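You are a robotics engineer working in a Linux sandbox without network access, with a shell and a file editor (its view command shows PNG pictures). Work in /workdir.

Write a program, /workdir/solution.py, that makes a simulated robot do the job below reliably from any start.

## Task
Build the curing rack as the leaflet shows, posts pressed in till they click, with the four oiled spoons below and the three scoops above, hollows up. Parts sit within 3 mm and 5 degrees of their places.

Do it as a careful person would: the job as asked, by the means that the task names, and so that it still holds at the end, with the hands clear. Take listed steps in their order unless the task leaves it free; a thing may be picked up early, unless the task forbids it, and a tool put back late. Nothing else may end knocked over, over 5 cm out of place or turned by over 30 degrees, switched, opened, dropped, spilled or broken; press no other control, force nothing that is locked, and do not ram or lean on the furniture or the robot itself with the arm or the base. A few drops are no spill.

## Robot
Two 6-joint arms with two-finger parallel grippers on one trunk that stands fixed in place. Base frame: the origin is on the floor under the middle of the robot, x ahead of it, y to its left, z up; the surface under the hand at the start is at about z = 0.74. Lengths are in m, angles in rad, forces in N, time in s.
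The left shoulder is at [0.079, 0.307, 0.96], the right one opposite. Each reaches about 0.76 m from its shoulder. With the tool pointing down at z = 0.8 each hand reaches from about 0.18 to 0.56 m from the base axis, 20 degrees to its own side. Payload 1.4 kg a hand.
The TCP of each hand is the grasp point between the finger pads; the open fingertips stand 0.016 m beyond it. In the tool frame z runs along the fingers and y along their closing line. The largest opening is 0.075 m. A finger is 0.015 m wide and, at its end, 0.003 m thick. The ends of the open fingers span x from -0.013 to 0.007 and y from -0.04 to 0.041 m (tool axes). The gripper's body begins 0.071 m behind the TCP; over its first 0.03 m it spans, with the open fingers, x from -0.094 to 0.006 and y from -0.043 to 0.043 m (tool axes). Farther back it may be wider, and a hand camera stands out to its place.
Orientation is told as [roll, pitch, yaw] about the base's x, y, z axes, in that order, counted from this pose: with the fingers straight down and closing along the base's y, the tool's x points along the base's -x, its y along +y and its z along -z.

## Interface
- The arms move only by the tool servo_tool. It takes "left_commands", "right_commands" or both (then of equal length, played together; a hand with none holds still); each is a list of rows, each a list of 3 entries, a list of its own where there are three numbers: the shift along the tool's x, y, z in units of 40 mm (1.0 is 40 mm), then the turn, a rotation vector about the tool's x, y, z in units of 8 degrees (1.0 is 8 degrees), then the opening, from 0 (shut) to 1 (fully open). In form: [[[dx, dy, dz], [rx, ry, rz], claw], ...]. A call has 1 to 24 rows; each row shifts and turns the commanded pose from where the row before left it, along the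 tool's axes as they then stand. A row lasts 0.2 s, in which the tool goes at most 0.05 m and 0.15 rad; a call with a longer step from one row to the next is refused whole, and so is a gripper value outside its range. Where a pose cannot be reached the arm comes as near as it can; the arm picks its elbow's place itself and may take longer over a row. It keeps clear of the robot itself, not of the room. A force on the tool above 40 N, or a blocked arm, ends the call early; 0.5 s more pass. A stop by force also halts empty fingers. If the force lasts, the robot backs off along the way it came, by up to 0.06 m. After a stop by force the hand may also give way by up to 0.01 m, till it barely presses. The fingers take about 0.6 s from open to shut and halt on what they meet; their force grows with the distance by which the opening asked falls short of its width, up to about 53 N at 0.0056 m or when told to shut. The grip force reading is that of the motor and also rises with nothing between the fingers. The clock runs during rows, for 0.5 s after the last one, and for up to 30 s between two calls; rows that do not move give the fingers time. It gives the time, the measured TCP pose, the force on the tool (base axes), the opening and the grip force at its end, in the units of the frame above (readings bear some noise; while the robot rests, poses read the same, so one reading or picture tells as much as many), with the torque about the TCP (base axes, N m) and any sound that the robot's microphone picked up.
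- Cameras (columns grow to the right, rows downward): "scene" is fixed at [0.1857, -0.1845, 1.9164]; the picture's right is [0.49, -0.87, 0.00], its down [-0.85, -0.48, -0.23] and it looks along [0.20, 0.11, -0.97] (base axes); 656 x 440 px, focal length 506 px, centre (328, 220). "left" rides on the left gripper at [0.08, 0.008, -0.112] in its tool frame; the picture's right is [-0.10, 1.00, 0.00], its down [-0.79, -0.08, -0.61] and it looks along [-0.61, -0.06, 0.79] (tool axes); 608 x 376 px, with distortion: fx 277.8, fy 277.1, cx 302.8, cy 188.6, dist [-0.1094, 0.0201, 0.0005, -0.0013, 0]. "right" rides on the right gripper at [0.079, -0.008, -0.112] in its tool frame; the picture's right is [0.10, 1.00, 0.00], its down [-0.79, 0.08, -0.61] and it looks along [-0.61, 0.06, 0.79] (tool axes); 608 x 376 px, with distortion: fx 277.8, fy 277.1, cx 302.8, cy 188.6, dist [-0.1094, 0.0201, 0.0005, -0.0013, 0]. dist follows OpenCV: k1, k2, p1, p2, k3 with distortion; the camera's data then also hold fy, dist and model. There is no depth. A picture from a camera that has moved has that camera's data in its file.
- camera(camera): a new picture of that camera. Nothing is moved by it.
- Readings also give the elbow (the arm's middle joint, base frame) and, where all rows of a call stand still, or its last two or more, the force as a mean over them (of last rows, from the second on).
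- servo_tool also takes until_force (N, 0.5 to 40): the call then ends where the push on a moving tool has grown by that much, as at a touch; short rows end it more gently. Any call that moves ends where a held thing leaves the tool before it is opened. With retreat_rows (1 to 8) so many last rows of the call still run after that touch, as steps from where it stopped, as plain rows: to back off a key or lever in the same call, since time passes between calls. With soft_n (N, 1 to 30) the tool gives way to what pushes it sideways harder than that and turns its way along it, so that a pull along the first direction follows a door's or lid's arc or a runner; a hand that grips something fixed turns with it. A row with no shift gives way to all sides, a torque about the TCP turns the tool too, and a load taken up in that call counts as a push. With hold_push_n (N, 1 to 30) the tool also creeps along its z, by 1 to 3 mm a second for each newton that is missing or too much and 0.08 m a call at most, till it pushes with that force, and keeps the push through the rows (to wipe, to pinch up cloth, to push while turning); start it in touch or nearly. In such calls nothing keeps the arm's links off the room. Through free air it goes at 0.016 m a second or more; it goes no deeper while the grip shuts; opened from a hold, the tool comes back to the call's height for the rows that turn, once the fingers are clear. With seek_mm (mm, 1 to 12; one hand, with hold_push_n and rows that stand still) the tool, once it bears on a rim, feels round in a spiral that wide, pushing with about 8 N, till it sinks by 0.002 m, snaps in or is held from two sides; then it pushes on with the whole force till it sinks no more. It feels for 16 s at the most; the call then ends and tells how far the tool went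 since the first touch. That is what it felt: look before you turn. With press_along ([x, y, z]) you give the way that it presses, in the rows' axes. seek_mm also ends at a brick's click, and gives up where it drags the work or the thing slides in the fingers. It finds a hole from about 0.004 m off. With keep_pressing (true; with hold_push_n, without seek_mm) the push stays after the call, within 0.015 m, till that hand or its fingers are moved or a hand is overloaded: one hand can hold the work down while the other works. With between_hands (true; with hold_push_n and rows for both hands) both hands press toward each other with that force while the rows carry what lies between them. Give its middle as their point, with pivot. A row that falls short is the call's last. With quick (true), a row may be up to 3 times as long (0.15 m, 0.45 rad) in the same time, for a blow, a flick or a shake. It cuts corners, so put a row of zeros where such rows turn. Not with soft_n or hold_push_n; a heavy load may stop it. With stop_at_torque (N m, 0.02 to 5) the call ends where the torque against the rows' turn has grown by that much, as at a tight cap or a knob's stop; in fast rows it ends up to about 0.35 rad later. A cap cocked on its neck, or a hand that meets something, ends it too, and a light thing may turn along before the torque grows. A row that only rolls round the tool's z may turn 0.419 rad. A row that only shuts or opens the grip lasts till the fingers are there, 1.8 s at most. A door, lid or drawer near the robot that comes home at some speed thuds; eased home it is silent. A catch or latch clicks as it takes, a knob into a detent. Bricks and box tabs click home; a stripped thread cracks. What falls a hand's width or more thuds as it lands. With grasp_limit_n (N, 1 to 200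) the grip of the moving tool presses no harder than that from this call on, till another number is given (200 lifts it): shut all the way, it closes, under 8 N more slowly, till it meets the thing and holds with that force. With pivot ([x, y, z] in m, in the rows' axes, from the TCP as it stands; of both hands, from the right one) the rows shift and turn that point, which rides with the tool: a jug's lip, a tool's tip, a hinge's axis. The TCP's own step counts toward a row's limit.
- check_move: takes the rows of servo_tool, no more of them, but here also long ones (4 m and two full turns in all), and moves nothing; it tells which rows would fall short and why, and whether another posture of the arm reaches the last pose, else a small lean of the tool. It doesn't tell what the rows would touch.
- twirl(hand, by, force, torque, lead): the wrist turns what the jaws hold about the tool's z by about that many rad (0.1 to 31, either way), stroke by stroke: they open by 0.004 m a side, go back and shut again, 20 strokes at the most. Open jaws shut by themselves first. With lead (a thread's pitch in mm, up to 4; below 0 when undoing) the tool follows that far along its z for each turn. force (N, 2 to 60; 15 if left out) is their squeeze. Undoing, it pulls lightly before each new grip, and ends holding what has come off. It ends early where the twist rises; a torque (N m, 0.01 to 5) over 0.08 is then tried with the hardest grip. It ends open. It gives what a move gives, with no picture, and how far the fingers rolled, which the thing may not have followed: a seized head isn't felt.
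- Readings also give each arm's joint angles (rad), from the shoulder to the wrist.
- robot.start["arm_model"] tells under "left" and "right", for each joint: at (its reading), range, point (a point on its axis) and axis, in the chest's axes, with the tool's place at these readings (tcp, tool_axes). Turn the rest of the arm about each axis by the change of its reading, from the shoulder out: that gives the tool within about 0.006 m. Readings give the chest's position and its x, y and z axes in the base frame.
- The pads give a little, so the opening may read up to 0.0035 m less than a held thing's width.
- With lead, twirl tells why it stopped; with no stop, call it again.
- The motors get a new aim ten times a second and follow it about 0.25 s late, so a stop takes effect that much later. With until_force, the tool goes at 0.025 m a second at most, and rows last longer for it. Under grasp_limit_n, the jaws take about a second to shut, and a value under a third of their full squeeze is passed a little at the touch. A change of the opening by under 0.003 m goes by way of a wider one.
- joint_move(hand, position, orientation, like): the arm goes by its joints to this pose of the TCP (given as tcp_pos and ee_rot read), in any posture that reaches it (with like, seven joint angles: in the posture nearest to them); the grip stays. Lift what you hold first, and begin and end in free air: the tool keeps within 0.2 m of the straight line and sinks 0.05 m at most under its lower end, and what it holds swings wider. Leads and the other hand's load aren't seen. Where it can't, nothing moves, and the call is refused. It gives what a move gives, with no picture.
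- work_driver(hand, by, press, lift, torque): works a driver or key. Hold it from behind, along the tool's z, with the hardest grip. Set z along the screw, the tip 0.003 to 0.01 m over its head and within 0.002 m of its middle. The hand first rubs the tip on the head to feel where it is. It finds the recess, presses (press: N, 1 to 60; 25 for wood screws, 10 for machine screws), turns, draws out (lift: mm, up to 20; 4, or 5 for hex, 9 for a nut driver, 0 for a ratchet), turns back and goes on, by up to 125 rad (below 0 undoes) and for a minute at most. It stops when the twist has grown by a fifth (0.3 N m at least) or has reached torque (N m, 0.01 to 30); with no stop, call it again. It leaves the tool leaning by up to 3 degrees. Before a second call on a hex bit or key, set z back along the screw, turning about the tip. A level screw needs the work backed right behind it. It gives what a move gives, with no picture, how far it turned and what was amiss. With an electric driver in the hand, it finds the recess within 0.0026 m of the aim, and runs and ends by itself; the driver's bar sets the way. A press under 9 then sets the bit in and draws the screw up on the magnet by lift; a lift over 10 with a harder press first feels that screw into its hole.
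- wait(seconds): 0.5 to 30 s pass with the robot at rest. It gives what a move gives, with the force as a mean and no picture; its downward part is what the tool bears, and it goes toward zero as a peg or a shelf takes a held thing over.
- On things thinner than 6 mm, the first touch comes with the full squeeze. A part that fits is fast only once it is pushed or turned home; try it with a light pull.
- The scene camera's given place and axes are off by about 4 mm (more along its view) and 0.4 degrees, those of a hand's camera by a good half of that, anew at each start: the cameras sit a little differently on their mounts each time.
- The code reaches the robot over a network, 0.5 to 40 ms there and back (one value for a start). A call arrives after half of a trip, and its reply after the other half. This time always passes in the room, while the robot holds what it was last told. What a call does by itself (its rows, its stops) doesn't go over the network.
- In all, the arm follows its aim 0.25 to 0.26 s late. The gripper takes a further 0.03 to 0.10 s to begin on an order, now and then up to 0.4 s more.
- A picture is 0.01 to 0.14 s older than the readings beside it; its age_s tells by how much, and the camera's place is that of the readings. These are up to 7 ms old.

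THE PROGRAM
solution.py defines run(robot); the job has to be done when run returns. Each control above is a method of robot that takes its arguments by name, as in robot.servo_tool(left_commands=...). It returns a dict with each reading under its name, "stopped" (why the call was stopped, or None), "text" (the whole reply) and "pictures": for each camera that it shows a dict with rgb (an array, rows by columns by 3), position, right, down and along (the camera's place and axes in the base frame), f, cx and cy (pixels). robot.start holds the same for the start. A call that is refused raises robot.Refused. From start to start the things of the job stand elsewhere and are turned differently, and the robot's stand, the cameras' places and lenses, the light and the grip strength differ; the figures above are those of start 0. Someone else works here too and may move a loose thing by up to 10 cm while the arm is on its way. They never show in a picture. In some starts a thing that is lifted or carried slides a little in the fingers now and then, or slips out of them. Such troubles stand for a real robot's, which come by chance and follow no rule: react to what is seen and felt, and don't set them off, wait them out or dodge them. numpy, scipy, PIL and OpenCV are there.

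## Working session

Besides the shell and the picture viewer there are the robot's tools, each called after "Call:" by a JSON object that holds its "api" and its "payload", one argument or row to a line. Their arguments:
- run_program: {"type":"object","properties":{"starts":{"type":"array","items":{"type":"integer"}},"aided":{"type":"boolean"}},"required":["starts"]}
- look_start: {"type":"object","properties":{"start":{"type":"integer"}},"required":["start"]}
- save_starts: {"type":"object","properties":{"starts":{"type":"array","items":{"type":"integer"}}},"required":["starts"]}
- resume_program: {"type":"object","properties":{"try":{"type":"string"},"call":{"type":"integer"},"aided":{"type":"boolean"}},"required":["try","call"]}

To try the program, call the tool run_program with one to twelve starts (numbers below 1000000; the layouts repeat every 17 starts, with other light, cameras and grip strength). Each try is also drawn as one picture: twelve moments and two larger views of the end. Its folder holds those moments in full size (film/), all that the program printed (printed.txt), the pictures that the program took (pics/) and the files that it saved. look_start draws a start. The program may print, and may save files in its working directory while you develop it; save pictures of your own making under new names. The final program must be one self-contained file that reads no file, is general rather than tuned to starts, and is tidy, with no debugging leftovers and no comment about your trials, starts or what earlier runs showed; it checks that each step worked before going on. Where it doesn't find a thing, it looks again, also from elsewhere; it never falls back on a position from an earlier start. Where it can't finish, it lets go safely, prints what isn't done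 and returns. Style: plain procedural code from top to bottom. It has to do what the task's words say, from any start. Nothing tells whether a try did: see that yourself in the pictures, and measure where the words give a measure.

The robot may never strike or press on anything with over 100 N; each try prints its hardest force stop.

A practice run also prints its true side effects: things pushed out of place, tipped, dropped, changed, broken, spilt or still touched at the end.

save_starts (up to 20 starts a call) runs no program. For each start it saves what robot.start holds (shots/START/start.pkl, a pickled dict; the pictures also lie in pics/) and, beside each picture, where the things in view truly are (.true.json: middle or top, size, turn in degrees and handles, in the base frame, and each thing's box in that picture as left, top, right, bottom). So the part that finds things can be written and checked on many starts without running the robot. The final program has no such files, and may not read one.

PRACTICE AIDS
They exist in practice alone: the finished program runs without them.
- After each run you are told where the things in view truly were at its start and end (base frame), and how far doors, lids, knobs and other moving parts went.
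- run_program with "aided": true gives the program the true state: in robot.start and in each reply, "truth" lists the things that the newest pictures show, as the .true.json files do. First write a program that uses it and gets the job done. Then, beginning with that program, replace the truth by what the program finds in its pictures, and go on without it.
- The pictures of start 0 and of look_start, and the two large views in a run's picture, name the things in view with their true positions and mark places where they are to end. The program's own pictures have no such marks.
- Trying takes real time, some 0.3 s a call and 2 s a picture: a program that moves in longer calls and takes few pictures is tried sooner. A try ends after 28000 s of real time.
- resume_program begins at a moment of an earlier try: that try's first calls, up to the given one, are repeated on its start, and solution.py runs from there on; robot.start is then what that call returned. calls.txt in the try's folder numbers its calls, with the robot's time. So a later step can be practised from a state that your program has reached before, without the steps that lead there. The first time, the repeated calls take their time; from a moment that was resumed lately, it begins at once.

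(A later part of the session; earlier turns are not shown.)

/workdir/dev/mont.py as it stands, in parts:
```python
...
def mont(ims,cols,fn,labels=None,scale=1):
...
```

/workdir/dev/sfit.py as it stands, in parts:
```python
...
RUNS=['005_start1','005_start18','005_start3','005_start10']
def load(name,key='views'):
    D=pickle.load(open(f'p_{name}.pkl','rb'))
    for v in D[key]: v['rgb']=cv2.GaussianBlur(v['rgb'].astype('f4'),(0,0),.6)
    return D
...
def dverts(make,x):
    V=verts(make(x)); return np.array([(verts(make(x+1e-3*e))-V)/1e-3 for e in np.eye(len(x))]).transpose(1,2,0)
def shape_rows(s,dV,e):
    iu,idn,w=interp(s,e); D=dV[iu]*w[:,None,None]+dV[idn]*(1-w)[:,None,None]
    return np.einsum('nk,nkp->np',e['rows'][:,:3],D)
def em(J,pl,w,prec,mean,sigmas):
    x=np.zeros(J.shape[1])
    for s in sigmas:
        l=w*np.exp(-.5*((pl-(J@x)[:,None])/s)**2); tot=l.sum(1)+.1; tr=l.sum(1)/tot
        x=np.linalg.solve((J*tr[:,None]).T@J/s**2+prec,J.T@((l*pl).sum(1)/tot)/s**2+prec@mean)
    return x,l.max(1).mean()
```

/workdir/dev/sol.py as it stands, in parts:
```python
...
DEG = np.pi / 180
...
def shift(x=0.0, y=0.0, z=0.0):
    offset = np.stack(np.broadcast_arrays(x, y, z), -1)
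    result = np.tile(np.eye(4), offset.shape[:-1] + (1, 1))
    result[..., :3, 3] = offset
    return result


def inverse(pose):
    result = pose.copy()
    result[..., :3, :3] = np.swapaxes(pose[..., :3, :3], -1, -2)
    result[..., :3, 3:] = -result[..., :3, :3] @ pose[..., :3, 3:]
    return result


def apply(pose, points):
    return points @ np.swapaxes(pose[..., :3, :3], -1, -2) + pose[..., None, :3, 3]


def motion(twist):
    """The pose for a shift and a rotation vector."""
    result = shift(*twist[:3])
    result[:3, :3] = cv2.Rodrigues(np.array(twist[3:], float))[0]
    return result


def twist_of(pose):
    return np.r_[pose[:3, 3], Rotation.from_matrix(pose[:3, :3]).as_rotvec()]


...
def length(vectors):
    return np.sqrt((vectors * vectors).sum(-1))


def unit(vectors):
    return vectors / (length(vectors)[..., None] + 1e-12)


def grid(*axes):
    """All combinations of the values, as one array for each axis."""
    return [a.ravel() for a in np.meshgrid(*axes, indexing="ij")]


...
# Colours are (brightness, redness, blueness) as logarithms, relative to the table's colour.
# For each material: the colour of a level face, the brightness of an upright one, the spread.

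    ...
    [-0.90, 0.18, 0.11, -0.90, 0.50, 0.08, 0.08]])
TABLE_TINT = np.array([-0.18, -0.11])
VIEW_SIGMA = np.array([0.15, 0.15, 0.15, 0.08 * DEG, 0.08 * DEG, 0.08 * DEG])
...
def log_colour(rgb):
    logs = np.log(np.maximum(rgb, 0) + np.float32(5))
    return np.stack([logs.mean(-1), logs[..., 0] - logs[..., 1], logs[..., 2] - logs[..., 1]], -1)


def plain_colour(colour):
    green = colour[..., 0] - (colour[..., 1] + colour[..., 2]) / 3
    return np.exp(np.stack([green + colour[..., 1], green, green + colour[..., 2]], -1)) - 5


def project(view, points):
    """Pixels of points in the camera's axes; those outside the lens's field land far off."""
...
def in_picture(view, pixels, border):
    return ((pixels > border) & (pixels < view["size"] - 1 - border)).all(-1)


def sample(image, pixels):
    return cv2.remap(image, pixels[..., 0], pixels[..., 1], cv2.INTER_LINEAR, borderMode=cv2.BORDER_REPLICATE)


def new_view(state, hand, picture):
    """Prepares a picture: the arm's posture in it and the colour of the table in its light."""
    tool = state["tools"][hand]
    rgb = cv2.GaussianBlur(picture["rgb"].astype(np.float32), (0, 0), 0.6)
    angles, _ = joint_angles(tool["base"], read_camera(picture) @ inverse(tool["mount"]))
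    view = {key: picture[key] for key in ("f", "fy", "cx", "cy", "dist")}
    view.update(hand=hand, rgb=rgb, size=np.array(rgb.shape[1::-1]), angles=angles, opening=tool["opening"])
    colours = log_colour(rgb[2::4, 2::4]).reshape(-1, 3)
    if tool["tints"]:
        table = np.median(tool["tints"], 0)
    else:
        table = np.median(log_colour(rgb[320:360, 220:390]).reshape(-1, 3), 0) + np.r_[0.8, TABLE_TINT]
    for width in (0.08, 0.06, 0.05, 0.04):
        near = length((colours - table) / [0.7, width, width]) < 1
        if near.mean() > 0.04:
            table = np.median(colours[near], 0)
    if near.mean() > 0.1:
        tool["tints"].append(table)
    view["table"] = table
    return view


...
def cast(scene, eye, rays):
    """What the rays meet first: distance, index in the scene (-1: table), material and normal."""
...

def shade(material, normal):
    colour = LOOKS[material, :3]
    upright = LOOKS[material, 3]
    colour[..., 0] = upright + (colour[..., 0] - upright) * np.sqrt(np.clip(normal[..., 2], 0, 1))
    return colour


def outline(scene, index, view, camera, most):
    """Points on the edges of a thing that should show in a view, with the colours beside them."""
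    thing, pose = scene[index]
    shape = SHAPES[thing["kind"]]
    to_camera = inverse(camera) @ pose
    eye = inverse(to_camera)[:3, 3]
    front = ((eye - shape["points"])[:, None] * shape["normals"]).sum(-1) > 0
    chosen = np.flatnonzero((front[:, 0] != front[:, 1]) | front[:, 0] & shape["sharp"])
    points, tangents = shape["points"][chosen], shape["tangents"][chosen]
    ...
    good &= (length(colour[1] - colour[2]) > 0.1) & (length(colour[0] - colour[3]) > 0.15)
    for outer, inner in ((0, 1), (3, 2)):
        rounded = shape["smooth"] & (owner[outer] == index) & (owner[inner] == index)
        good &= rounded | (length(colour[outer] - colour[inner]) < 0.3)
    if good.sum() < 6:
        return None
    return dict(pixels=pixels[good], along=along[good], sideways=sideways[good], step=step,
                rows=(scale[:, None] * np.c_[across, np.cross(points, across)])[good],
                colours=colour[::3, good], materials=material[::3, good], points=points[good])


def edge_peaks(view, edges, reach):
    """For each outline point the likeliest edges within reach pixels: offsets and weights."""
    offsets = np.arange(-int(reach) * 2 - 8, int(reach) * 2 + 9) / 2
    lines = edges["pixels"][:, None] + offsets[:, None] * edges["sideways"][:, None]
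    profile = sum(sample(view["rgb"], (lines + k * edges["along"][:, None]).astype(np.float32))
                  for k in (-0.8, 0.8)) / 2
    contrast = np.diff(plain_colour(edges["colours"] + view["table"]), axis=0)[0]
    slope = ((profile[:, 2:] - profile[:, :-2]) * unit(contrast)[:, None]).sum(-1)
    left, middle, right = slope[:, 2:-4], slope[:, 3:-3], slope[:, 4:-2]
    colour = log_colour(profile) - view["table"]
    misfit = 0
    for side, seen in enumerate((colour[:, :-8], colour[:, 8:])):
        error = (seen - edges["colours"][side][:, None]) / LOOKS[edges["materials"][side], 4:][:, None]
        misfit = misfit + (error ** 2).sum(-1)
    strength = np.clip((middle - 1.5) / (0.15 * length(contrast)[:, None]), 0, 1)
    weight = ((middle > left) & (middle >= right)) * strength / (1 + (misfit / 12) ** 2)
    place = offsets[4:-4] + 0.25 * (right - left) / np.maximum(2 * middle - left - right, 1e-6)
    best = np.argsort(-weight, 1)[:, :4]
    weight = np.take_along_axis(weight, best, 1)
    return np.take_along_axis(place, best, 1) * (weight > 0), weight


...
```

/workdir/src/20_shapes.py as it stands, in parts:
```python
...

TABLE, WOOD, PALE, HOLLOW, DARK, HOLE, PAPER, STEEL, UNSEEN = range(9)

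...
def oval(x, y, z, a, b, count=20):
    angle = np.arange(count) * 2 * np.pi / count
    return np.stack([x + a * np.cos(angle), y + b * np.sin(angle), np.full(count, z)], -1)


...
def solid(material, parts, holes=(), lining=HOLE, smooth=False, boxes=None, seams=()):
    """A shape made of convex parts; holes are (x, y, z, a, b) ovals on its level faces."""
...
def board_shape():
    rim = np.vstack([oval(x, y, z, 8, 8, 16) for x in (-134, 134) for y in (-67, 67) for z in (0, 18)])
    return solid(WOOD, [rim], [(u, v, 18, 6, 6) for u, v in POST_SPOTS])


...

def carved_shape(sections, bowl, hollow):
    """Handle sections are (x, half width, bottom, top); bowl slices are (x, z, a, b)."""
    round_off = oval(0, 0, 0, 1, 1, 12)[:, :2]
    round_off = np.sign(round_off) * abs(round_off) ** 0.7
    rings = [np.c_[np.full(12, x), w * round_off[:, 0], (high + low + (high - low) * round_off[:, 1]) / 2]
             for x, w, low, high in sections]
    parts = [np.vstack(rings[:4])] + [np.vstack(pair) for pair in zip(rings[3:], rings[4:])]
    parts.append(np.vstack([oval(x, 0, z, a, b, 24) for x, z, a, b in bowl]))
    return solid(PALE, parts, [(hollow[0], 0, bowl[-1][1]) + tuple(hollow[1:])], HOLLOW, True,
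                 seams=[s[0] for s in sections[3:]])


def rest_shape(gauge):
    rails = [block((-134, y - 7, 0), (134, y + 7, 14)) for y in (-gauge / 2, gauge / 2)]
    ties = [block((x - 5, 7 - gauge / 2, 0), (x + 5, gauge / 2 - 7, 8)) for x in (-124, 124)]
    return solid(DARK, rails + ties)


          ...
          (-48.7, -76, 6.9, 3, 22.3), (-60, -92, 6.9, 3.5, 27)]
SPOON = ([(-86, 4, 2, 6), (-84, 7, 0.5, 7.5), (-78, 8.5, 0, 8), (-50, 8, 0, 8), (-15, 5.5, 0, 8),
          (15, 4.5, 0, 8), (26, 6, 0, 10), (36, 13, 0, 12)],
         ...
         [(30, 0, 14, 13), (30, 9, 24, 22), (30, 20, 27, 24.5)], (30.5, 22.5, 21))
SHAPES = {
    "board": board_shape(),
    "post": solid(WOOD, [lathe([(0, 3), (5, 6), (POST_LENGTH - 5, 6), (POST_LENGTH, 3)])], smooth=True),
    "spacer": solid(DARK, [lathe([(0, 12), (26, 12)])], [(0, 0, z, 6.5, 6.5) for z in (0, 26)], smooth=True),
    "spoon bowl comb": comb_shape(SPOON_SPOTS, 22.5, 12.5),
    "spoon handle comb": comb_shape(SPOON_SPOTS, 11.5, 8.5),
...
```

View /workdir/v/spoon.png

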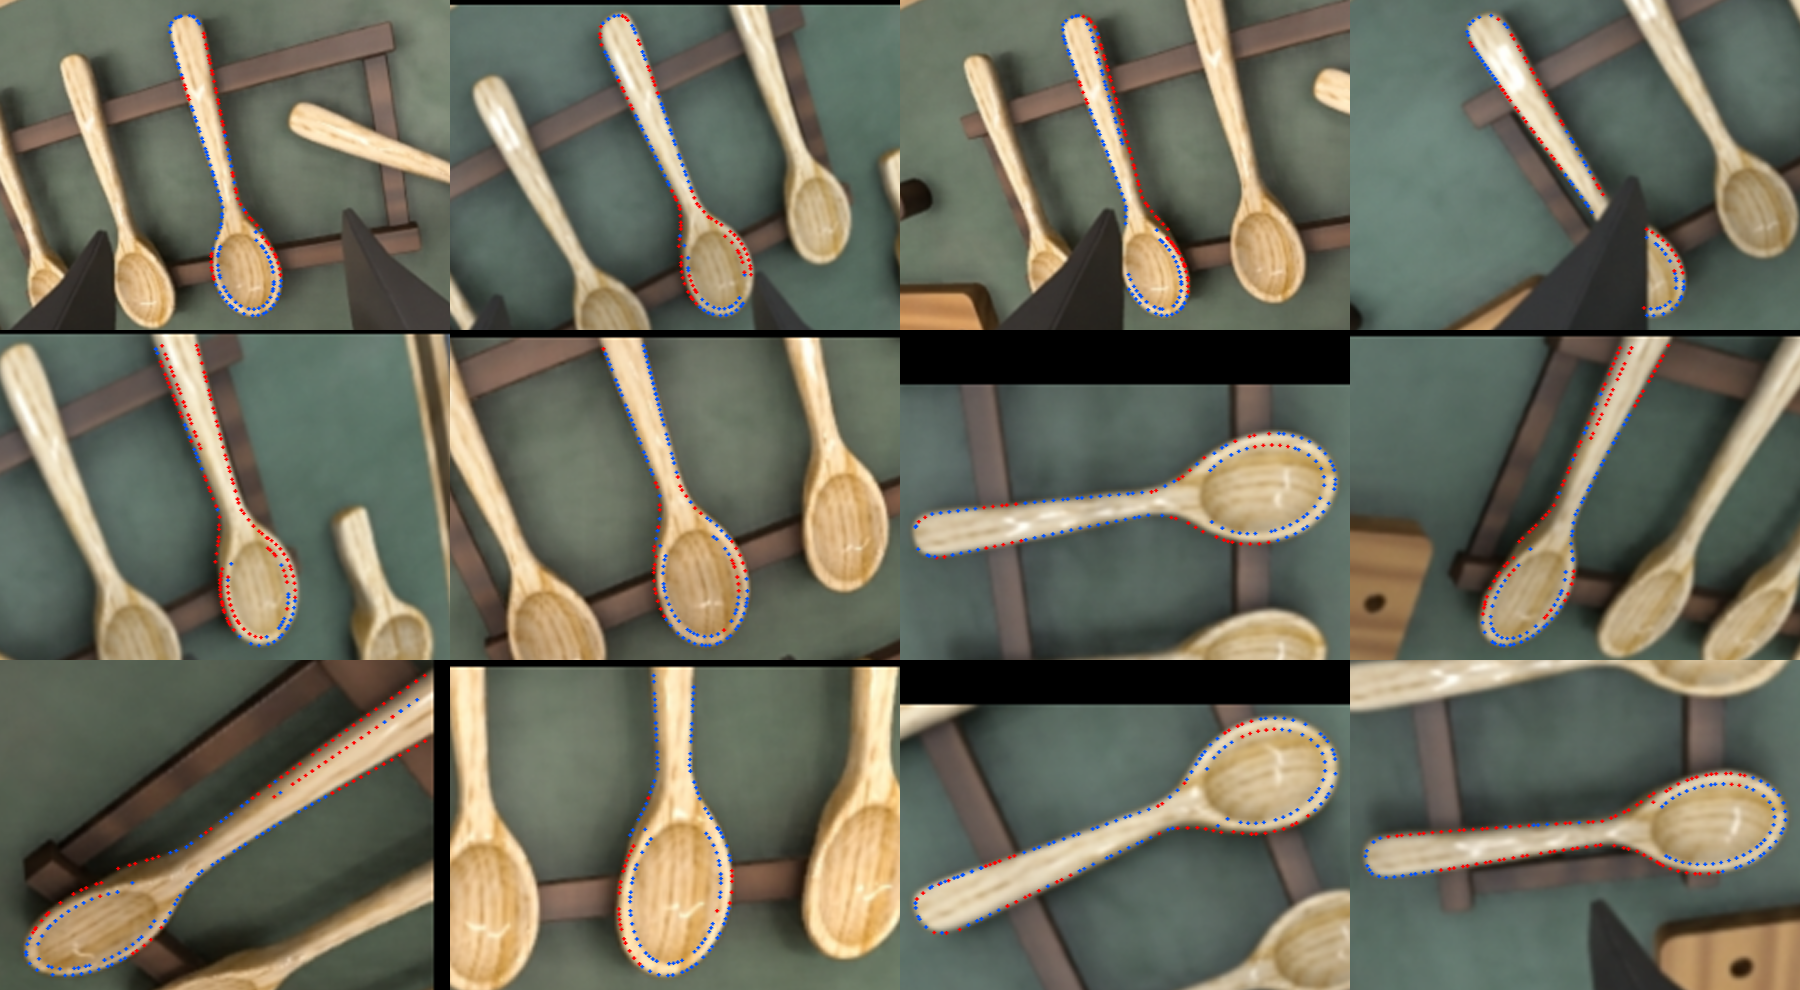

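View /workdir/v/scoop.png

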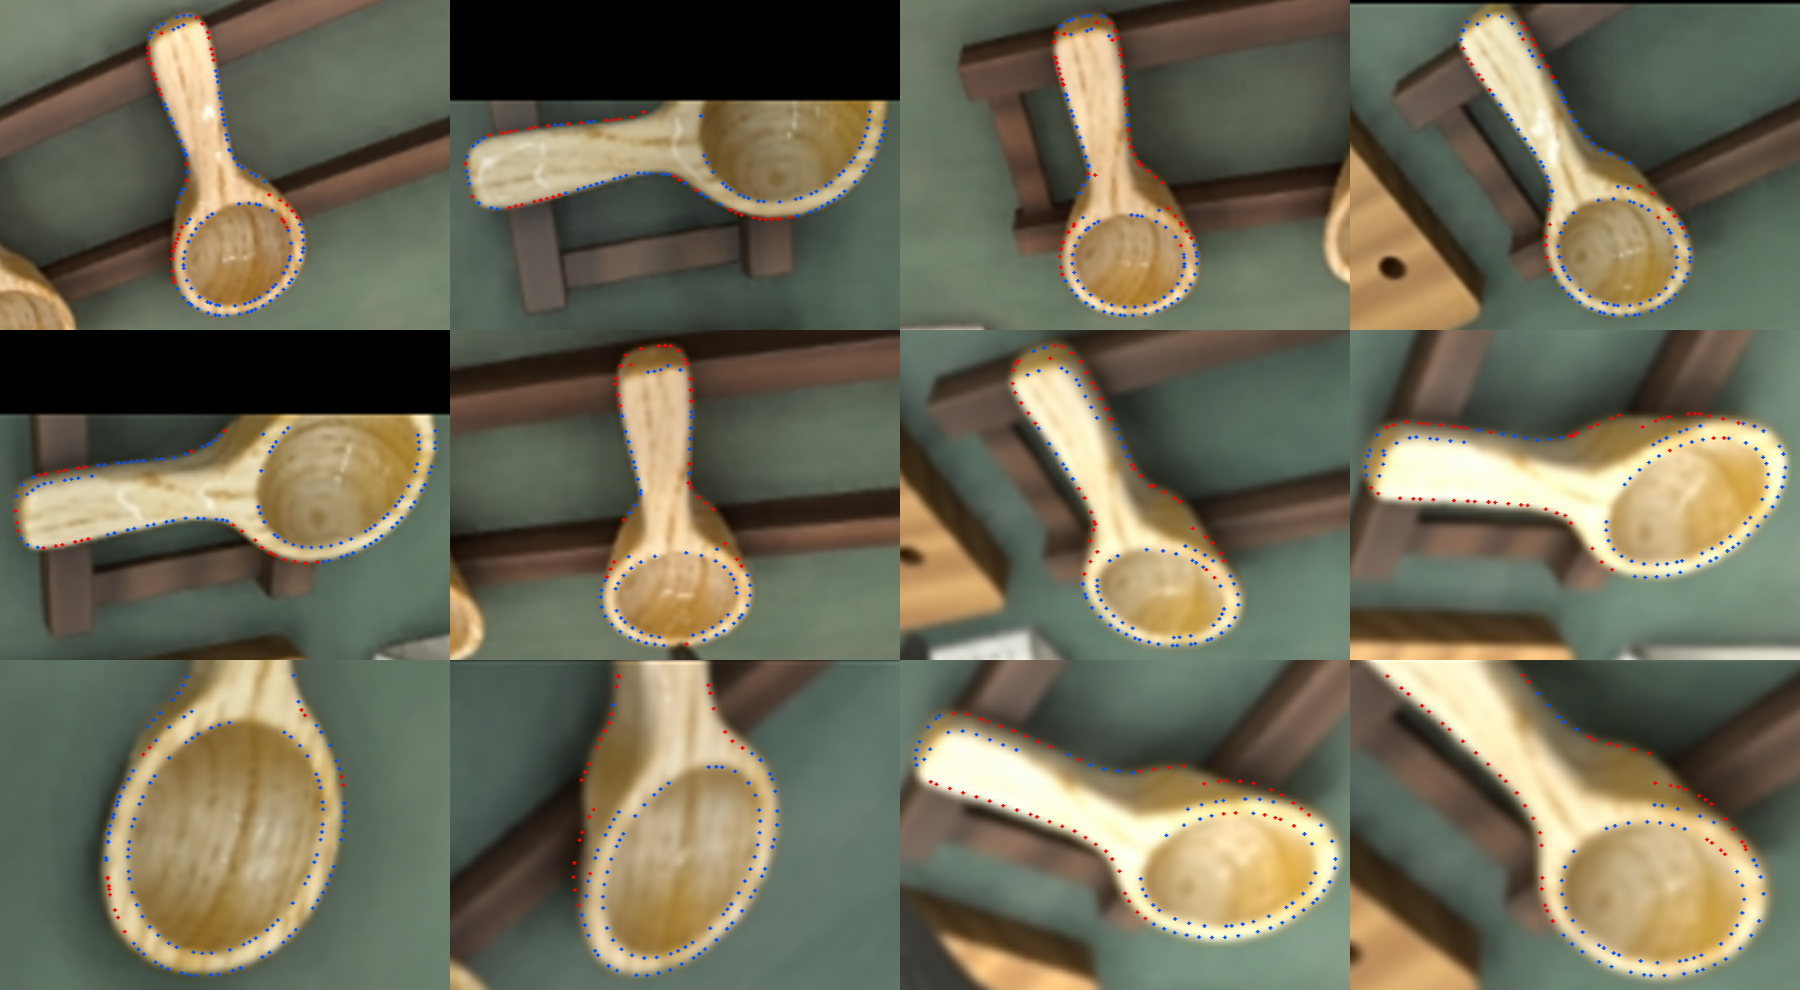

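```bash
cd /workdir/dev; cat > cst.py <<'E'
from sfit import *
SHAPES['spoon']=carved_shape([[-86.0, 3.3, 3.2, 8.9], [-84.0, 6.8, 1.6, 10.9], [-78.0, 9.1, 0.5, 10.3], [-50.0, 7.9, 0.1, 11.4], [-15.0, 5.9, 0.7, 10.2], [15.0, 4.3, 1.6, 11.9], [26.0, 8.1, 0, 12], [36.0, 15.1, 0.5, 11.9]],[[57.0, 0.0, 17.0, 10.0], [56.8, 4.0, 22.8, 14.8], [57.0, 8.0, 26.9, 18.7], [56.7, 12.0, 28.8, 20.6]],[56.5, 24.7, 16.4])
SHAPES['scoop']=carved_shape([[-56.8, 5.5, 2.6, 12.3], [-55.0, 7.9, -0.2, 12.5], [-50.0, 10.1, -0.2, 11.6], [-35.0, 9.6, -0.1, 12.6], [-22.0, 8.3, -0.6, 15.1], [-10.0, 7.2, -0.5, 18.3], [-0.0, 9.2, 0, 19.9], [10.0, 17.5, -0.6, 19.9]],[[30.0, 0.0, 14.0, 13.0], [29.7, 6.0, 20.7, 16.8], [29.8, 13.0, 24.8, 22.3], [29.8, 20.0, 27.3, 24.7]],[29.8, 22.7, 20.2])
import collections
for n in RUNS:
    D=load(n); A=collections.defaultdict(list); B=collections.defaultdict(list)
    for v in D['views'][::2]:
        if v['n']<400: continue
        tool=v['pose']@inverse(v['mount'])
        sc=[(dict(kind=k),p) for k,p,t in D['things'] if not t['tilt']]+[(dict(kind='finger+'),tool@shift(0,37.5,0)),(dict(kind='finger-'),tool@shift(0,-37.5,0)),(dict(kind='palm'),tool)]
        x,y=grid(np.arange(-1.1,1.1,.011),np.arange(-.7,.3,.011)); r=unit(np.c_[x,y,x*0+1]); px=project(v,r*100); k=in_picture(v,px,2); r,px=r[k],px[k]
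        d,o,m,nr=cast(sc,v['pose'][:3,3],r@v['pose'][:3,:3].T); c=log_colour(sample(v['rgb'],px[None])[0])-v['table']
        kinds=np.array([s[0]['kind'].split()[-1][:5] for s in sc]+['table'])[o]; zb=np.digitize(nr[:,2],[.2,.5,.8,.97])
        for key in set(zip(kinds,m,zb)):
            if key[0] in('palm',): continue
            A[key].append(c[(kinds==key[0])&(m==key[1])&(zb==key[2])&(d<450)])
        for i,(t,p) in enumerate(sc):
            if t['kind'].split()[-1] not in('board','comb','spacer'): continue
            e=outline(sc,i,v,v['pose'],200)
            if e is None or len(e['rows'])<40: continue
            pl,w=edge_peaks(v,e,3); x,_=em(e['rows'],pl,w,np.diag(1/VIEW_SIGMA**2)/9,np.zeros(6),[1.5,1,.8]); res=pl[:,0]-e['rows']@x; dl=e['colours'][1,:,0]-e['colours'][0,:,0]
            for a,b,rr,s in zip(*e['materials'],res,dl):
                if abs(rr)<1.5: B[(t['kind'].split()[-1],min(a,b),max(a,b),round(abs(s),1))].append(rr*np.sign(s))
    print(n,np.median([v['table'] for v in D['views'] if v['hand']=='left'],0),np.median([v['table'] for v in D['views'] if v['hand']=='right'],0))
    for key in sorted(A):
        c=np.vstack(A[key])
        if len(c)>250: print(' ',*key,np.median(c,0),np.diff(np.percentile(c,[16,84],axis=0),axis=0)[0]/2,end=' |')
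    print('\n  bias toward bright',*[f'{k[0]}{k[1]}{k[2]}:{k[3]}={np.mean(b):.2f}±{np.std(b):.2f}' for k,b in sorted(B.items()) if len(b)>200])
E
python cst.py
```

```text
005_start1 [ 4.63 -0.17 -0.14] [ 4.68 -0.14 -0.15]
  board 1 0 [-0.59  0.42 -0.35] [0.25 0.08 0.11] |  board 1 4 [ 0.26  0.41 -0.29] [0.1  0.02 0.04] |  board 5 4 [-0.62  0.5  -0.46] [0.52 0.08 0.18] |  comb 1 0 [-0.5   0.41 -0.23] [0.22 0.07 0.06] |  comb 1 1 [ 0.19  0.41 -0.19] [0.14 0.03 0.04] |  comb 1 2 [ 0.41  0.38 -0.16] [0.14 0.03 0.04] |  comb 1 4 [ 0.45  0.37 -0.13] [0.12 0.03 0.04] |  comb 5 4 [-0.56  0.49 -0.29] [0.39 0.07 0.1 ] |  finge 7 0 [-0.73  0.19  0.04] [0.13 0.03 0.03] |  finge 7 1 [-0.53  0.17  0.06] [0.16 0.03 0.03] |  scoop 2 0 [-0.05  0.3  -0.22] [0.26 0.07 0.14] |  scoop 2 2 [ 0.51  0.26 -0.1 ] [0.23 0.04 0.08] |  scoop 2 3 [ 0.64  0.23 -0.07] [0.11 0.03 0.04] |  scoop 2 4 [ 0.6   0.25 -0.1 ] [0.14 0.04 0.06] |  scoop 3 4 [ 0.24  0.32 -0.26] [0.18 0.05 0.16] |  space 4 0 [-1.13  0.31 -0.14] [0.32 0.12 0.07] |  space 4 4 [-0.19  0.3  -0.01] [0.18 0.05 0.03] |  space 5 4 [-1.59  0.46 -0.12] [0.66 0.15 0.1 ] |  spoon 2 0 [ 0.01  0.31 -0.19] [0.26 0.05 0.09] |  spoon 2 2 [ 0.49  0.25 -0.09] [0.23 0.04 0.07] |  spoon 2 3 [ 0.64  0.23 -0.04] [0.14 0.02 0.03] |  spoon 2 4 [ 0.62  0.25 -0.08] [0.12 0.03 0.05] |  spoon 3 4 [ 0.49  0.29 -0.17] [0.13 0.03 0.09] |  table 0 4 [-0.02  0.03  0.  ] [0.21 0.11 0.03] |
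  bias toward bright board01:0.3=-0.03±0.17 board11:0.6=-0.07±0.13 board15:1.2=-0.69±0.22 comb01:0.3=0.04±0.29 comb11:0.3=-0.15±0.32 comb11:0.6=0.02±0.19 comb15:1.2=-0.10±0.17 spacer04:0.4=0.35±0.35 spacer04:1.1=-0.11±0.19 spacer45:0.5=0.33±0.41
005_start18 [ 4.76 -0.17 -0.12] [ 4.67 -0.31 -0.08]
  board 1 0 [-0.45  0.43 -0.33] [0.27 0.08 0.11] |  board 1 4 [ 0.28  0.43 -0.3 ] [0.09 0.03 0.03] |  board 5 4 [-0.4   0.48 -0.4 ] [0.49 0.06 0.13] |  comb 1 0 [-0.47  0.41 -0.22] [0.21 0.07 0.06] |  comb 1 1 [ 0.26  0.41 -0.18] [0.12 0.03 0.03] |  comb 1 2 [ 0.41  0.4  -0.17] [0.15 0.03 0.04] |  comb 1 4 [ 0.47  0.39 -0.14] [0.11 0.03 0.03] |  comb 5 4 [-0.52  0.46 -0.24] [0.41 0.07 0.08] |  finge 7 0 [-0.65  0.19  0.05] [0.19 0.03 0.04] |  finge 7 1 [-0.51  0.18  0.06] [0.21 0.03 0.04] |  scoop 2 0 [-0.01  0.29 -0.2 ] [0.29 0.06 0.13] |  scoop 2 2 [ 0.52  0.26 -0.11] [0.22 0.06 0.09] |  scoop 2 3 [ 0.65  0.21 -0.07] [0.09 0.04 0.04] |  scoop 2 4 [ 0.61  0.22 -0.1 ] [0.12 0.06 0.07] |  scoop 3 4 [ 0.33  0.31 -0.23] [0.16 0.04 0.14] |  space 4 0 [-1.02  0.33 -0.11] [0.33 0.13 0.06] |  space 4 4 [-0.23  0.33 -0.02] [0.17 0.06 0.03] |  space 5 4 [-1.42  0.42 -0.09] [0.63 0.07 0.08] |  spoon 2 0 [ 0.09  0.28 -0.17] [0.3  0.04 0.09] |  spoon 2 2 [ 0.52  0.24 -0.08] [0.18 0.05 0.06] |  spoon 2 3 [ 0.59  0.24 -0.06] [0.18 0.04 0.03] |  spoon 2 4 [ 0.62  0.24 -0.08] [0.11 0.05 0.05] |  spoon 3 4 [ 0.54  0.29 -0.16] [0.1  0.03 0.07] |  table 0 4 [-0.01  0.02  0.01] [0.19 0.1  0.03] |
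  bias toward bright board01:0.3=-0.08±0.23 board11:0.6=-0.13±0.15 board15:1.2=-0.79±0.31 comb01:0.3=0.00±0.30 comb11:0.3=-0.22±0.32 comb11:0.6=-0.04±0.22 comb15:1.2=-0.17±0.19 spacer04:0.4=0.30±0.42 spacer04:1.1=-0.25±0.27 spacer44:0.7=-0.03±0.26 spacer45:0.5=-0.03±0.37
005_start3 [ 4.7  -0.09 -0.16] [ 4.85 -0.13 -0.14]
  board 1 0 [-0.69  0.41 -0.33] [0.27 0.09 0.11] |  board 1 4 [ 0.21  0.41 -0.28] [0.11 0.03 0.04] |  board 5 4 [-0.58  0.51 -0.44] [0.53 0.1  0.21] |  comb 1 0 [-0.62  0.42 -0.24] [0.22 0.07 0.07] |  comb 1 1 [ 0.11  0.41 -0.19] [0.15 0.04 0.04] |  comb 1 2 [ 0.34  0.38 -0.16] [0.12 0.04 0.04] |  comb 1 4 [ 0.41  0.35 -0.13] [0.12 0.05 0.03] |  comb 5 4 [-0.64  0.51 -0.3 ] [0.42 0.08 0.1 ] |  finge 7 0 [-0.9   0.2   0.03] [0.17 0.03 0.04] |  finge 7 1 [-0.61  0.18  0.07] [0.2  0.03 0.04] |  scoop 2 0 [-0.2   0.32 -0.27] [0.26 0.07 0.15] |  scoop 2 2 [ 0.38  0.25 -0.11] [0.25 0.05 0.1 ] |  scoop 2 3 [ 0.57  0.23 -0.06] [0.12 0.03 0.04] |  scoop 2 4 [ 0.57  0.23 -0.09] [0.14 0.05 0.06] |  scoop 3 4 [ 0.24  0.31 -0.24] [0.18 0.05 0.17] |  space 4 0 [-1.18  0.33 -0.13] [0.34 0.11 0.06] |  space 4 4 [-0.26  0.31 -0.01] [0.2  0.06 0.03] |  space 5 4 [-1.62  0.43 -0.13] [0.58 0.14 0.09] |  spoon 2 0 [ 0.03  0.29 -0.19] [0.33 0.04 0.09] |  spoon 2 2 [ 0.54  0.24 -0.09] [0.22 0.05 0.07] |  spoon 2 3 [ 0.61  0.2  -0.04] [0.22 0.04 0.03] |  spoon 2 4 [ 0.6   0.23 -0.08] [0.14 0.05 0.05] |  spoon 3 4 [ 0.48  0.29 -0.17] [0.12 0.03 0.08] |  table 0 4 [-0.02  0.03  0.01] [0.22 0.1  0.03] |
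  bias toward bright board01:0.3=-0.02±0.15 board11:0.6=-0.08±0.13 board15:1.2=-0.70±0.21 comb01:0.3=0.02±0.27 comb11:0.3=-0.09±0.26 comb11:0.6=-0.00±0.17 comb15:1.2=-0.10±0.16 spacer04:0.4=0.27±0.33 spacer04:1.1=-0.14±0.26 spacer45:0.5=0.36±0.47
005_start10 [ 4.66 -0.18 -0.09] [ 4.65 -0.16 -0.1 ]
  board 1 0 [-0.57  0.43 -0.34] [0.26 0.08 0.11] |  board 1 4 [ 0.22  0.42 -0.29] [0.1  0.03 0.03] |  board 5 4 [-0.54  0.5  -0.41] [0.51 0.08 0.16] |  comb 1 0 [-0.37  0.4  -0.21] [0.24 0.06 0.06] |  comb 1 1 [ 0.12  0.43 -0.21] [0.15 0.03 0.03] |  comb 1 2 [ 0.41  0.39 -0.17] [0.14 0.03 0.04] |  comb 1 4 [ 0.47  0.38 -0.15] [0.11 0.03 0.04] |  comb 5 4 [-0.6   0.48 -0.28] [0.39 0.07 0.1 ] |  finge 7 0 [-0.83  0.19  0.04] [0.15 0.03 0.05] |  finge 7 1 [-0.78  0.19  0.05] [0.15 0.03 0.04] |  scoop 2 0 [-0.12  0.34 -0.29] [0.28 0.06 0.15] |  scoop 2 4 [ 0.59  0.26 -0.09] [0.14 0.03 0.06] |  scoop 3 4 [ 0.26  0.32 -0.23] [0.16 0.05 0.14] |  space 4 0 [-1.07  0.31 -0.11] [0.33 0.12 0.06] |  space 4 4 [-0.22  0.32 -0.01] [0.17 0.05 0.03] |  space 5 4 [-1.57  0.43 -0.11] [0.55 0.12 0.08] |  spoon 2 0 [-0.07  0.29 -0.16] [0.29 0.05 0.09] |  spoon 2 1 [ 0.19  0.26 -0.1 ] [0.31 0.04 0.07] |  spoon 2 2 [ 0.47  0.26 -0.1 ] [0.16 0.03 0.05] |  spoon 2 3 [ 0.63  0.24 -0.06] [0.11 0.02 0.03] |  spoon 2 4 [ 0.6   0.26 -0.08] [0.13 0.03 0.04] |  spoon 3 4 [ 0.41  0.3  -0.18] [0.12 0.02 0.08] |  table 0 4 [-0.01  0.02  0.01] [0.18 0.1  0.03] |
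  bias toward bright board01:0.3=-0.04±0.17 board11:0.6=-0.09±0.13 board15:1.2=-0.77±0.25 comb01:0.3=0.03±0.29 comb11:0.3=-0.10±0.23 comb11:0.6=-0.01±0.22 comb15:1.2=-0.10±0.22 spacer04:0.4=0.35±0.39 spacer04:1.1=-0.18±0.23 spacer44:0.7=0.08±0.29 spacer45:0.5=0.26±0.47
```

```bash
cd /workdir; python - <<'E'
import re
s=open('src/20_shapes.py').read()
s=s.replace("TABLE, WOOD, PALE, HOLLOW, DARK, HOLE, PAPER, STEEL, UNSEEN = range(9)","TABLE, OAK, BEECH, PALE, HOLLOW, DARK, HOLE, BLACK, PAPER, STEEL, UNSEEN = range(11)")
s=s.replace("solid(WOOD, [rim], [(u, v, 18, 6, 6)","solid(OAK, [rim], [(u, v, 18, 5.4, 5.4)").replace("WOOD","BEECH").replace("for z in (0, 26)], smooth=True)","for z in (0, 26)], BLACK, True)")
a=s.index("def carved_shape"); b=s.index("def rest_shape")
s=s[:a]+'''def carved_shape(sections, bowl, hollow, squareness):
    """Handle sections are (x, y, half width, bottom, top), bowl slices (x, y, z, a, b)."""
    circle = oval(0, 0, 0, 1, 1, 16)[:, :2].round(6)
    across, up = (np.sign(circle) * abs(circle) ** squareness).T
    rings = [np.c_[np.full(16, x), y + w * across, (high + low + (high - low) * up) / 2]
             for x, y, w, low, high in sections]
    parts = [np.vstack(rings[:4])] + [np.vstack(pair) for pair in zip(rings[3:], rings[4:])]
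    parts.append(np.vstack([oval(*level, 24) for level in bowl]))
    return solid(PALE, parts, [hollow], HOLLOW, True, seams=[s[0] for s in sections[3:]])


'''+s[b:]
a=s.index("SPOON = ("); b=s.index("SHAPES = {")
s=s[:a]+'''SPOON = ([(-86,0,3.3,3.2,8.9),(-84,0,6.8,1.6,10.5),(-78,0,8.8,0.5,10.5),(-50,0,7.9,0.1,10.8),(-15,0,5.9,0.4,10.5),(15,0,4.3,0.6,11.5),(24,0,6.5,0,11.9),(36,0,14.5,1,11.9)],[(57,0,0,17,10),(56.8,0,4,22.8,14.8),(57,0,8,26.9,18.7),(56.7,0,12,28.8,20.3)],(56.5,0,12,24.7,16.4),.7)
SCOOP = ([(-56.8,0,5.5,2.6,12),(-55,0,7.9,0,12),(-50,0,9.7,0,11.6),(-35,0,9.3,0,12.6),(-22,0,8,0,15.1),(-10,0,7,0,18.3),(-1,0,8.5,0,19.8),(10,0,16.5,1,19.9)],[(30,0,0,14,13),(29.7,0,6,20.7,16.8),(29.8,0,13,24.8,22.3),(29.8,0,20,27.3,24.7)],(29.8,0,20,22.7,20.2),.6)
'''+s[b:]
open('src/20_shapes.py','w').write(s)
s=open('src/40_fit.py').read()
a=s.index("# For each material"); b=s.index("TABLE_TINT")
s=s[:a]+'''# For each material: the colour of a level face, that of an upright one, and their spread.

LOOKS = np.array([
    [(0.00, 0.00, 0.00), (0.00, 0.00, 0.00), (0.28, 0.05, 0.05)],
    [(0.24, 0.42, -0.29), (-0.55, 0.42, -0.34), (0.25, 0.07, 0.08)],
    [(0.45, 0.37, -0.14), (-0.45, 0.41, -0.22), (0.28, 0.07, 0.07)],
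    [(0.61, 0.24, -0.08), (0.00, 0.30, -0.20), (0.28, 0.07, 0.10)],
    [(0.30, 0.31, -0.22), (0.10, 0.31, -0.22), (0.25, 0.06, 0.14)],
    [(-0.22, 0.31, -0.01), (-1.05, 0.32, -0.12), (0.33, 0.10, 0.07)],
    [(-0.70, 0.49, -0.35), (-0.70, 0.49, -0.35), (0.45, 0.15, 0.18)],
    [(-1.40, 0.43, -0.11), (-1.40, 0.43, -0.11), (0.55, 0.14, 0.10)],
    [(0.70, 0.17, 0.07), (0.60, 0.17, 0.07), (0.30, 0.07, 0.08)],
    [(-0.55, 0.18, 0.06), (-0.75, 0.19, 0.05), (0.30, 0.06, 0.06)],
    [(-0.55, 0.18, 0.06), (-0.75, 0.19, 0.05), (0.30, 0.06, 0.06)]])
'''+s[b:]
a=s.index("def shade"); b=s.index("def outline")
s=s[:a]+'''def shade(material, normal):
    upright = (1 - np.clip(normal[..., 2:], 0, 1)) ** 2.5
    return LOOKS[material, 0] * (1 - upright) + LOOKS[material, 1] * upright


'''+s[b:]
s=s.replace('''    contrast = np.diff(plain_colour(edges["colours"] + view["table"]), axis=0)[0]
''','''    expected = np.minimum(plain_colour(edges["colours"] + view["table"]), 255)
    contrast = expected[1] - expected[0]
''').replace('''    colour = log_colour(profile) - view["table"]
''','''    colour = log_colour(profile)
''').replace('''(seen - edges["colours"][side][:, None]) / LOOKS[edges["materials"][side], 4:][:, None]''','''(seen - log_colour(expected[side])[:, None]) / LOOKS[edges["materials"][side], 2][:, None]''').replace("(0.15 * length(contrast)[:, None])","(0.15 * length(contrast)[:, None] + 0.1)")
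s=s.replace("TABLE_TINT = np.array([-0.18, -0.11])","TABLE_TINT = np.array([0.8, -0.18, -0.09])").replace("np.r_[0.8, TABLE_TINT]","TABLE_TINT")
open('src/40_fit.py','w').write(s)
E
cat src/[0-9]*.py > dev/sol.py; cd dev; cat >> sfit.py <<'E'
def gripper(v):
    tool=v['pose']@inverse(v['mount']); o=v['opening']/2
    return [(dict(kind='finger+'),tool@shift(0,o,0)),(dict(kind='finger-'),tool@shift(0,-o,0)),(dict(kind='palm'),tool)]
def fit_shape(kind,make,x0,sig,obs,P0,psig,reaches,fn=None,vs=(.6,.6,.6,.25*DEG,.25*DEG,.25*DEG)):
    x=x0.copy(); n=len(x); P=[p.copy() for p in P0]; N=n+6*len(P); U=np.zeros((len(obs),6)); vp=np.diag(1/np.array(vs)**2)*8
    for it,reach in enumerate(reaches):
        SHAPES[kind]=make(x); dV=dverts(make,x); ims=[]; H=np.zeros((N,N)); g=np.zeros(N); S=[]
        for i,(c,v,others) in enumerate(obs):
            e=outline([(dict(kind=kind),P[c]@motion(U[i]))]+others,0,v,v['pose'],200)
            if e is None: continue
            pl,w=edge_peaks(v,e,reach); A=e['rows']; u,s=em(A,pl,w,vp,-U[i],np.geomspace(reach/2,max(.7,reach/5),5)); S.append(s); sg=max(.7,reach/5)
            l=w*np.exp(-.5*((pl-(A@u)[:,None])/sg)**2); tot=l.sum(1)+.1; tr=l.sum(1)/tot/sg**2; y=(l*pl).sum(1)/tot/sg**2+tr*(A@U[i])
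            j=np.c_[shape_rows(SHAPES[kind],dV,e),A]; idx=np.r_[np.arange(n),n+6*c+np.arange(6)]
            B=(j*tr[:,None]).T@A; K=B@np.linalg.inv((A*tr[:,None]).T@A+vp)
            H[np.ix_(idx,idx)]+=(j*tr[:,None]).T@j-K@B.T; g[idx]+=j.T@y-K@(A.T@y); U[i]+=u
            if fn and it==len(reaches)-1 and len(pl)>40:
                lo,hi=e['pixels'].min(0),e['pixels'].max(0); s=420/((hi-lo)*[1,1.4]).max(); o=(lo+hi)/2-np.array([225,165])/s
                im=cv2.warpAffine(v['rgb'].astype('u1')[:,:,::-1],np.array([[1/s,0,o[0]],[0,1/s,o[1]]]),(450,330),flags=cv2.INTER_CUBIC|cv2.WARP_INVERSE_MAP)
                for p,k in zip(e['pixels'],(w*np.exp(-.5*(pl/.8)**2)).max(1)): cv2.circle(im,tuple(int(x) for x in np.round((p-o)*s*8)),10,(255,80,0) if k>.4 else (0,0,255),-1,cv2.LINE_AA,3)
                ims.append((s,im))
        prec=1/np.r_[sig,np.tile(psig,len(P))]**2*15
        d=np.linalg.solve(H+np.diag(prec),g+prec*np.r_[x0-x,np.ravel([twist_of(inverse(m)@q) for m,q in zip(P,P0)])])
        x+=d[:n]; P=[m@motion(d[n+6*c:n+6*c+6]) for c,m in enumerate(P)]
    print(kind,len(obs),'support',np.mean(S))
    if fn: ims.sort(key=lambda a:a[0]); mont([a[1] for a in ims[:32:4]],4,fn)
    return x,P
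E
cat > spfit.py <<'E'
from sfit import *
kind=sys.argv[1]; S0=getattr(sol,kind.upper()); ns,nb=len(S0[0]),len(S0[1])
x0=np.r_[np.ravel(S0[0]),np.ravel(S0[1]),S0[2],S0[3]].astype(float)
sig=np.r_[np.tile([.001,1,1.5,.7,1.5],ns),np.tile([1,.01,.001,2,2],nb),1,.3,.001,1,1,.2]; sig[0]=.3; sig[5*ns-1]=sig[5*ns-6]=.05; sig[5*ns+15+1]=.3
def unpack(x):
    h=x[-6:-1].copy(); h[2]=x[5*ns+17]
    return [tuple(r) for r in x[:5*ns].reshape(-1,5)],[tuple(r) for r in x[5*ns:-6].reshape(-1,5)],tuple(h),x[-1]
obs=[];P=[]
for n in RUNS:
    D=load(n)
    for k,p,t in D['things']:
        if k!=kind or t['tilt']: continue
        for v in D['views']:
            c=apply(inverse(v['pose'])@p,np.zeros((1,3)))
            if v['n']>200 and length(c[0])<370 and in_picture(v,project(v,c),0)[0]:
                obs.append((len(P),v,[(dict(kind=kk),pp) for kk,pp,tt in D['things'] if tt is not t and not tt['tilt']]+gripper(v)))
        P.append(p.copy())
    del D
x,Q=fit_shape(kind,lambda x:carved_shape(*unpack(x)),x0,sig,obs,P,[.4,.4,.2,.3*DEG,.1*DEG,.3*DEG],[4,3,3,3,3,3,3,3],f'../v/{kind}.png')
print(np.round(x[:5*ns],1).reshape(-1,5).tolist(),np.round(x[5*ns:-6],1).reshape(-1,5).tolist(),np.round(x[-6:],2).tolist())
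print(np.mean([twist_of(inverse(g)@m)/np.r_[1,1,1,DEG,DEG,DEG] for m,g in zip(Q,P)],0))
E
python spfit.py spoon & python spfit.py scoop > o.txt; wait; cat o.txt; python -c "
import cv2,numpy as np
cv2.imwrite('../v/a.png',np.vstack([cv2.imread('../v/spoon.png'),cv2.imread('../v/scoop.png')]))"
```

```text
spoon 134 support 0.5816449114180046
[[-85.9, 0.1, 3.0, 3.3, 9.1], [-84.0, 0.1, 6.4, 1.8, 10.7], [-78.0, -0.1, 8.9, 0.8, 10.0], [-50.0, -1.1, 7.7, 0.8, 10.0], [-15.0, -0.7, 6.0, 1.8, 9.0], [15.0, 0.5, 4.2, 1.4, 11.4], [24.0, 0.8, 7.2, 0.2, 11.9], [36.0, 1.1, 14.9, 1.5, 11.9]] [[57.0, -0.0, 0.0, 17.0, 9.9], [56.8, -0.0, 4.0, 22.8, 14.7], [57.1, -0.0, 8.0, 26.5, 18.6], [56.9, 0.3, 12.0, 28.7, 20.5]] [56.51, 0.47, 12.0, 24.66, 16.59, 0.56]
[ 0.01  0.11  0.04 -0.01  0.    0.03]
scoop 69 support 0.5653331072806395
[[-56.6, -0.2, 5.6, 2.3, 11.7], [-55.0, -0.4, 7.6, -0.0, 12.3], [-50.0, -0.6, 9.5, 0.2, 11.9], [-35.0, -0.8, 9.2, 0.2, 12.2], [-22.0, -0.7, 7.9, 0.1, 14.2], [-10.0, -0.4, 6.7, 0.1, 18.1], [-1.0, -0.2, 8.4, -0.3, 19.8], [10.0, 0.1, 17.2, 1.0, 19.9]] [[30.0, 0.0, 0.0, 14.0, 12.5], [29.6, 0.0, 6.0, 20.6, 15.9], [29.9, -0.0, 13.0, 24.6, 21.1], [29.9, 0.2, 20.0, 27.1, 24.7]] [29.67, 0.12, 20.0, 22.68, 20.14, 0.46]
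[ 0.03  0.01  0.    0.   -0.    0.03]
```

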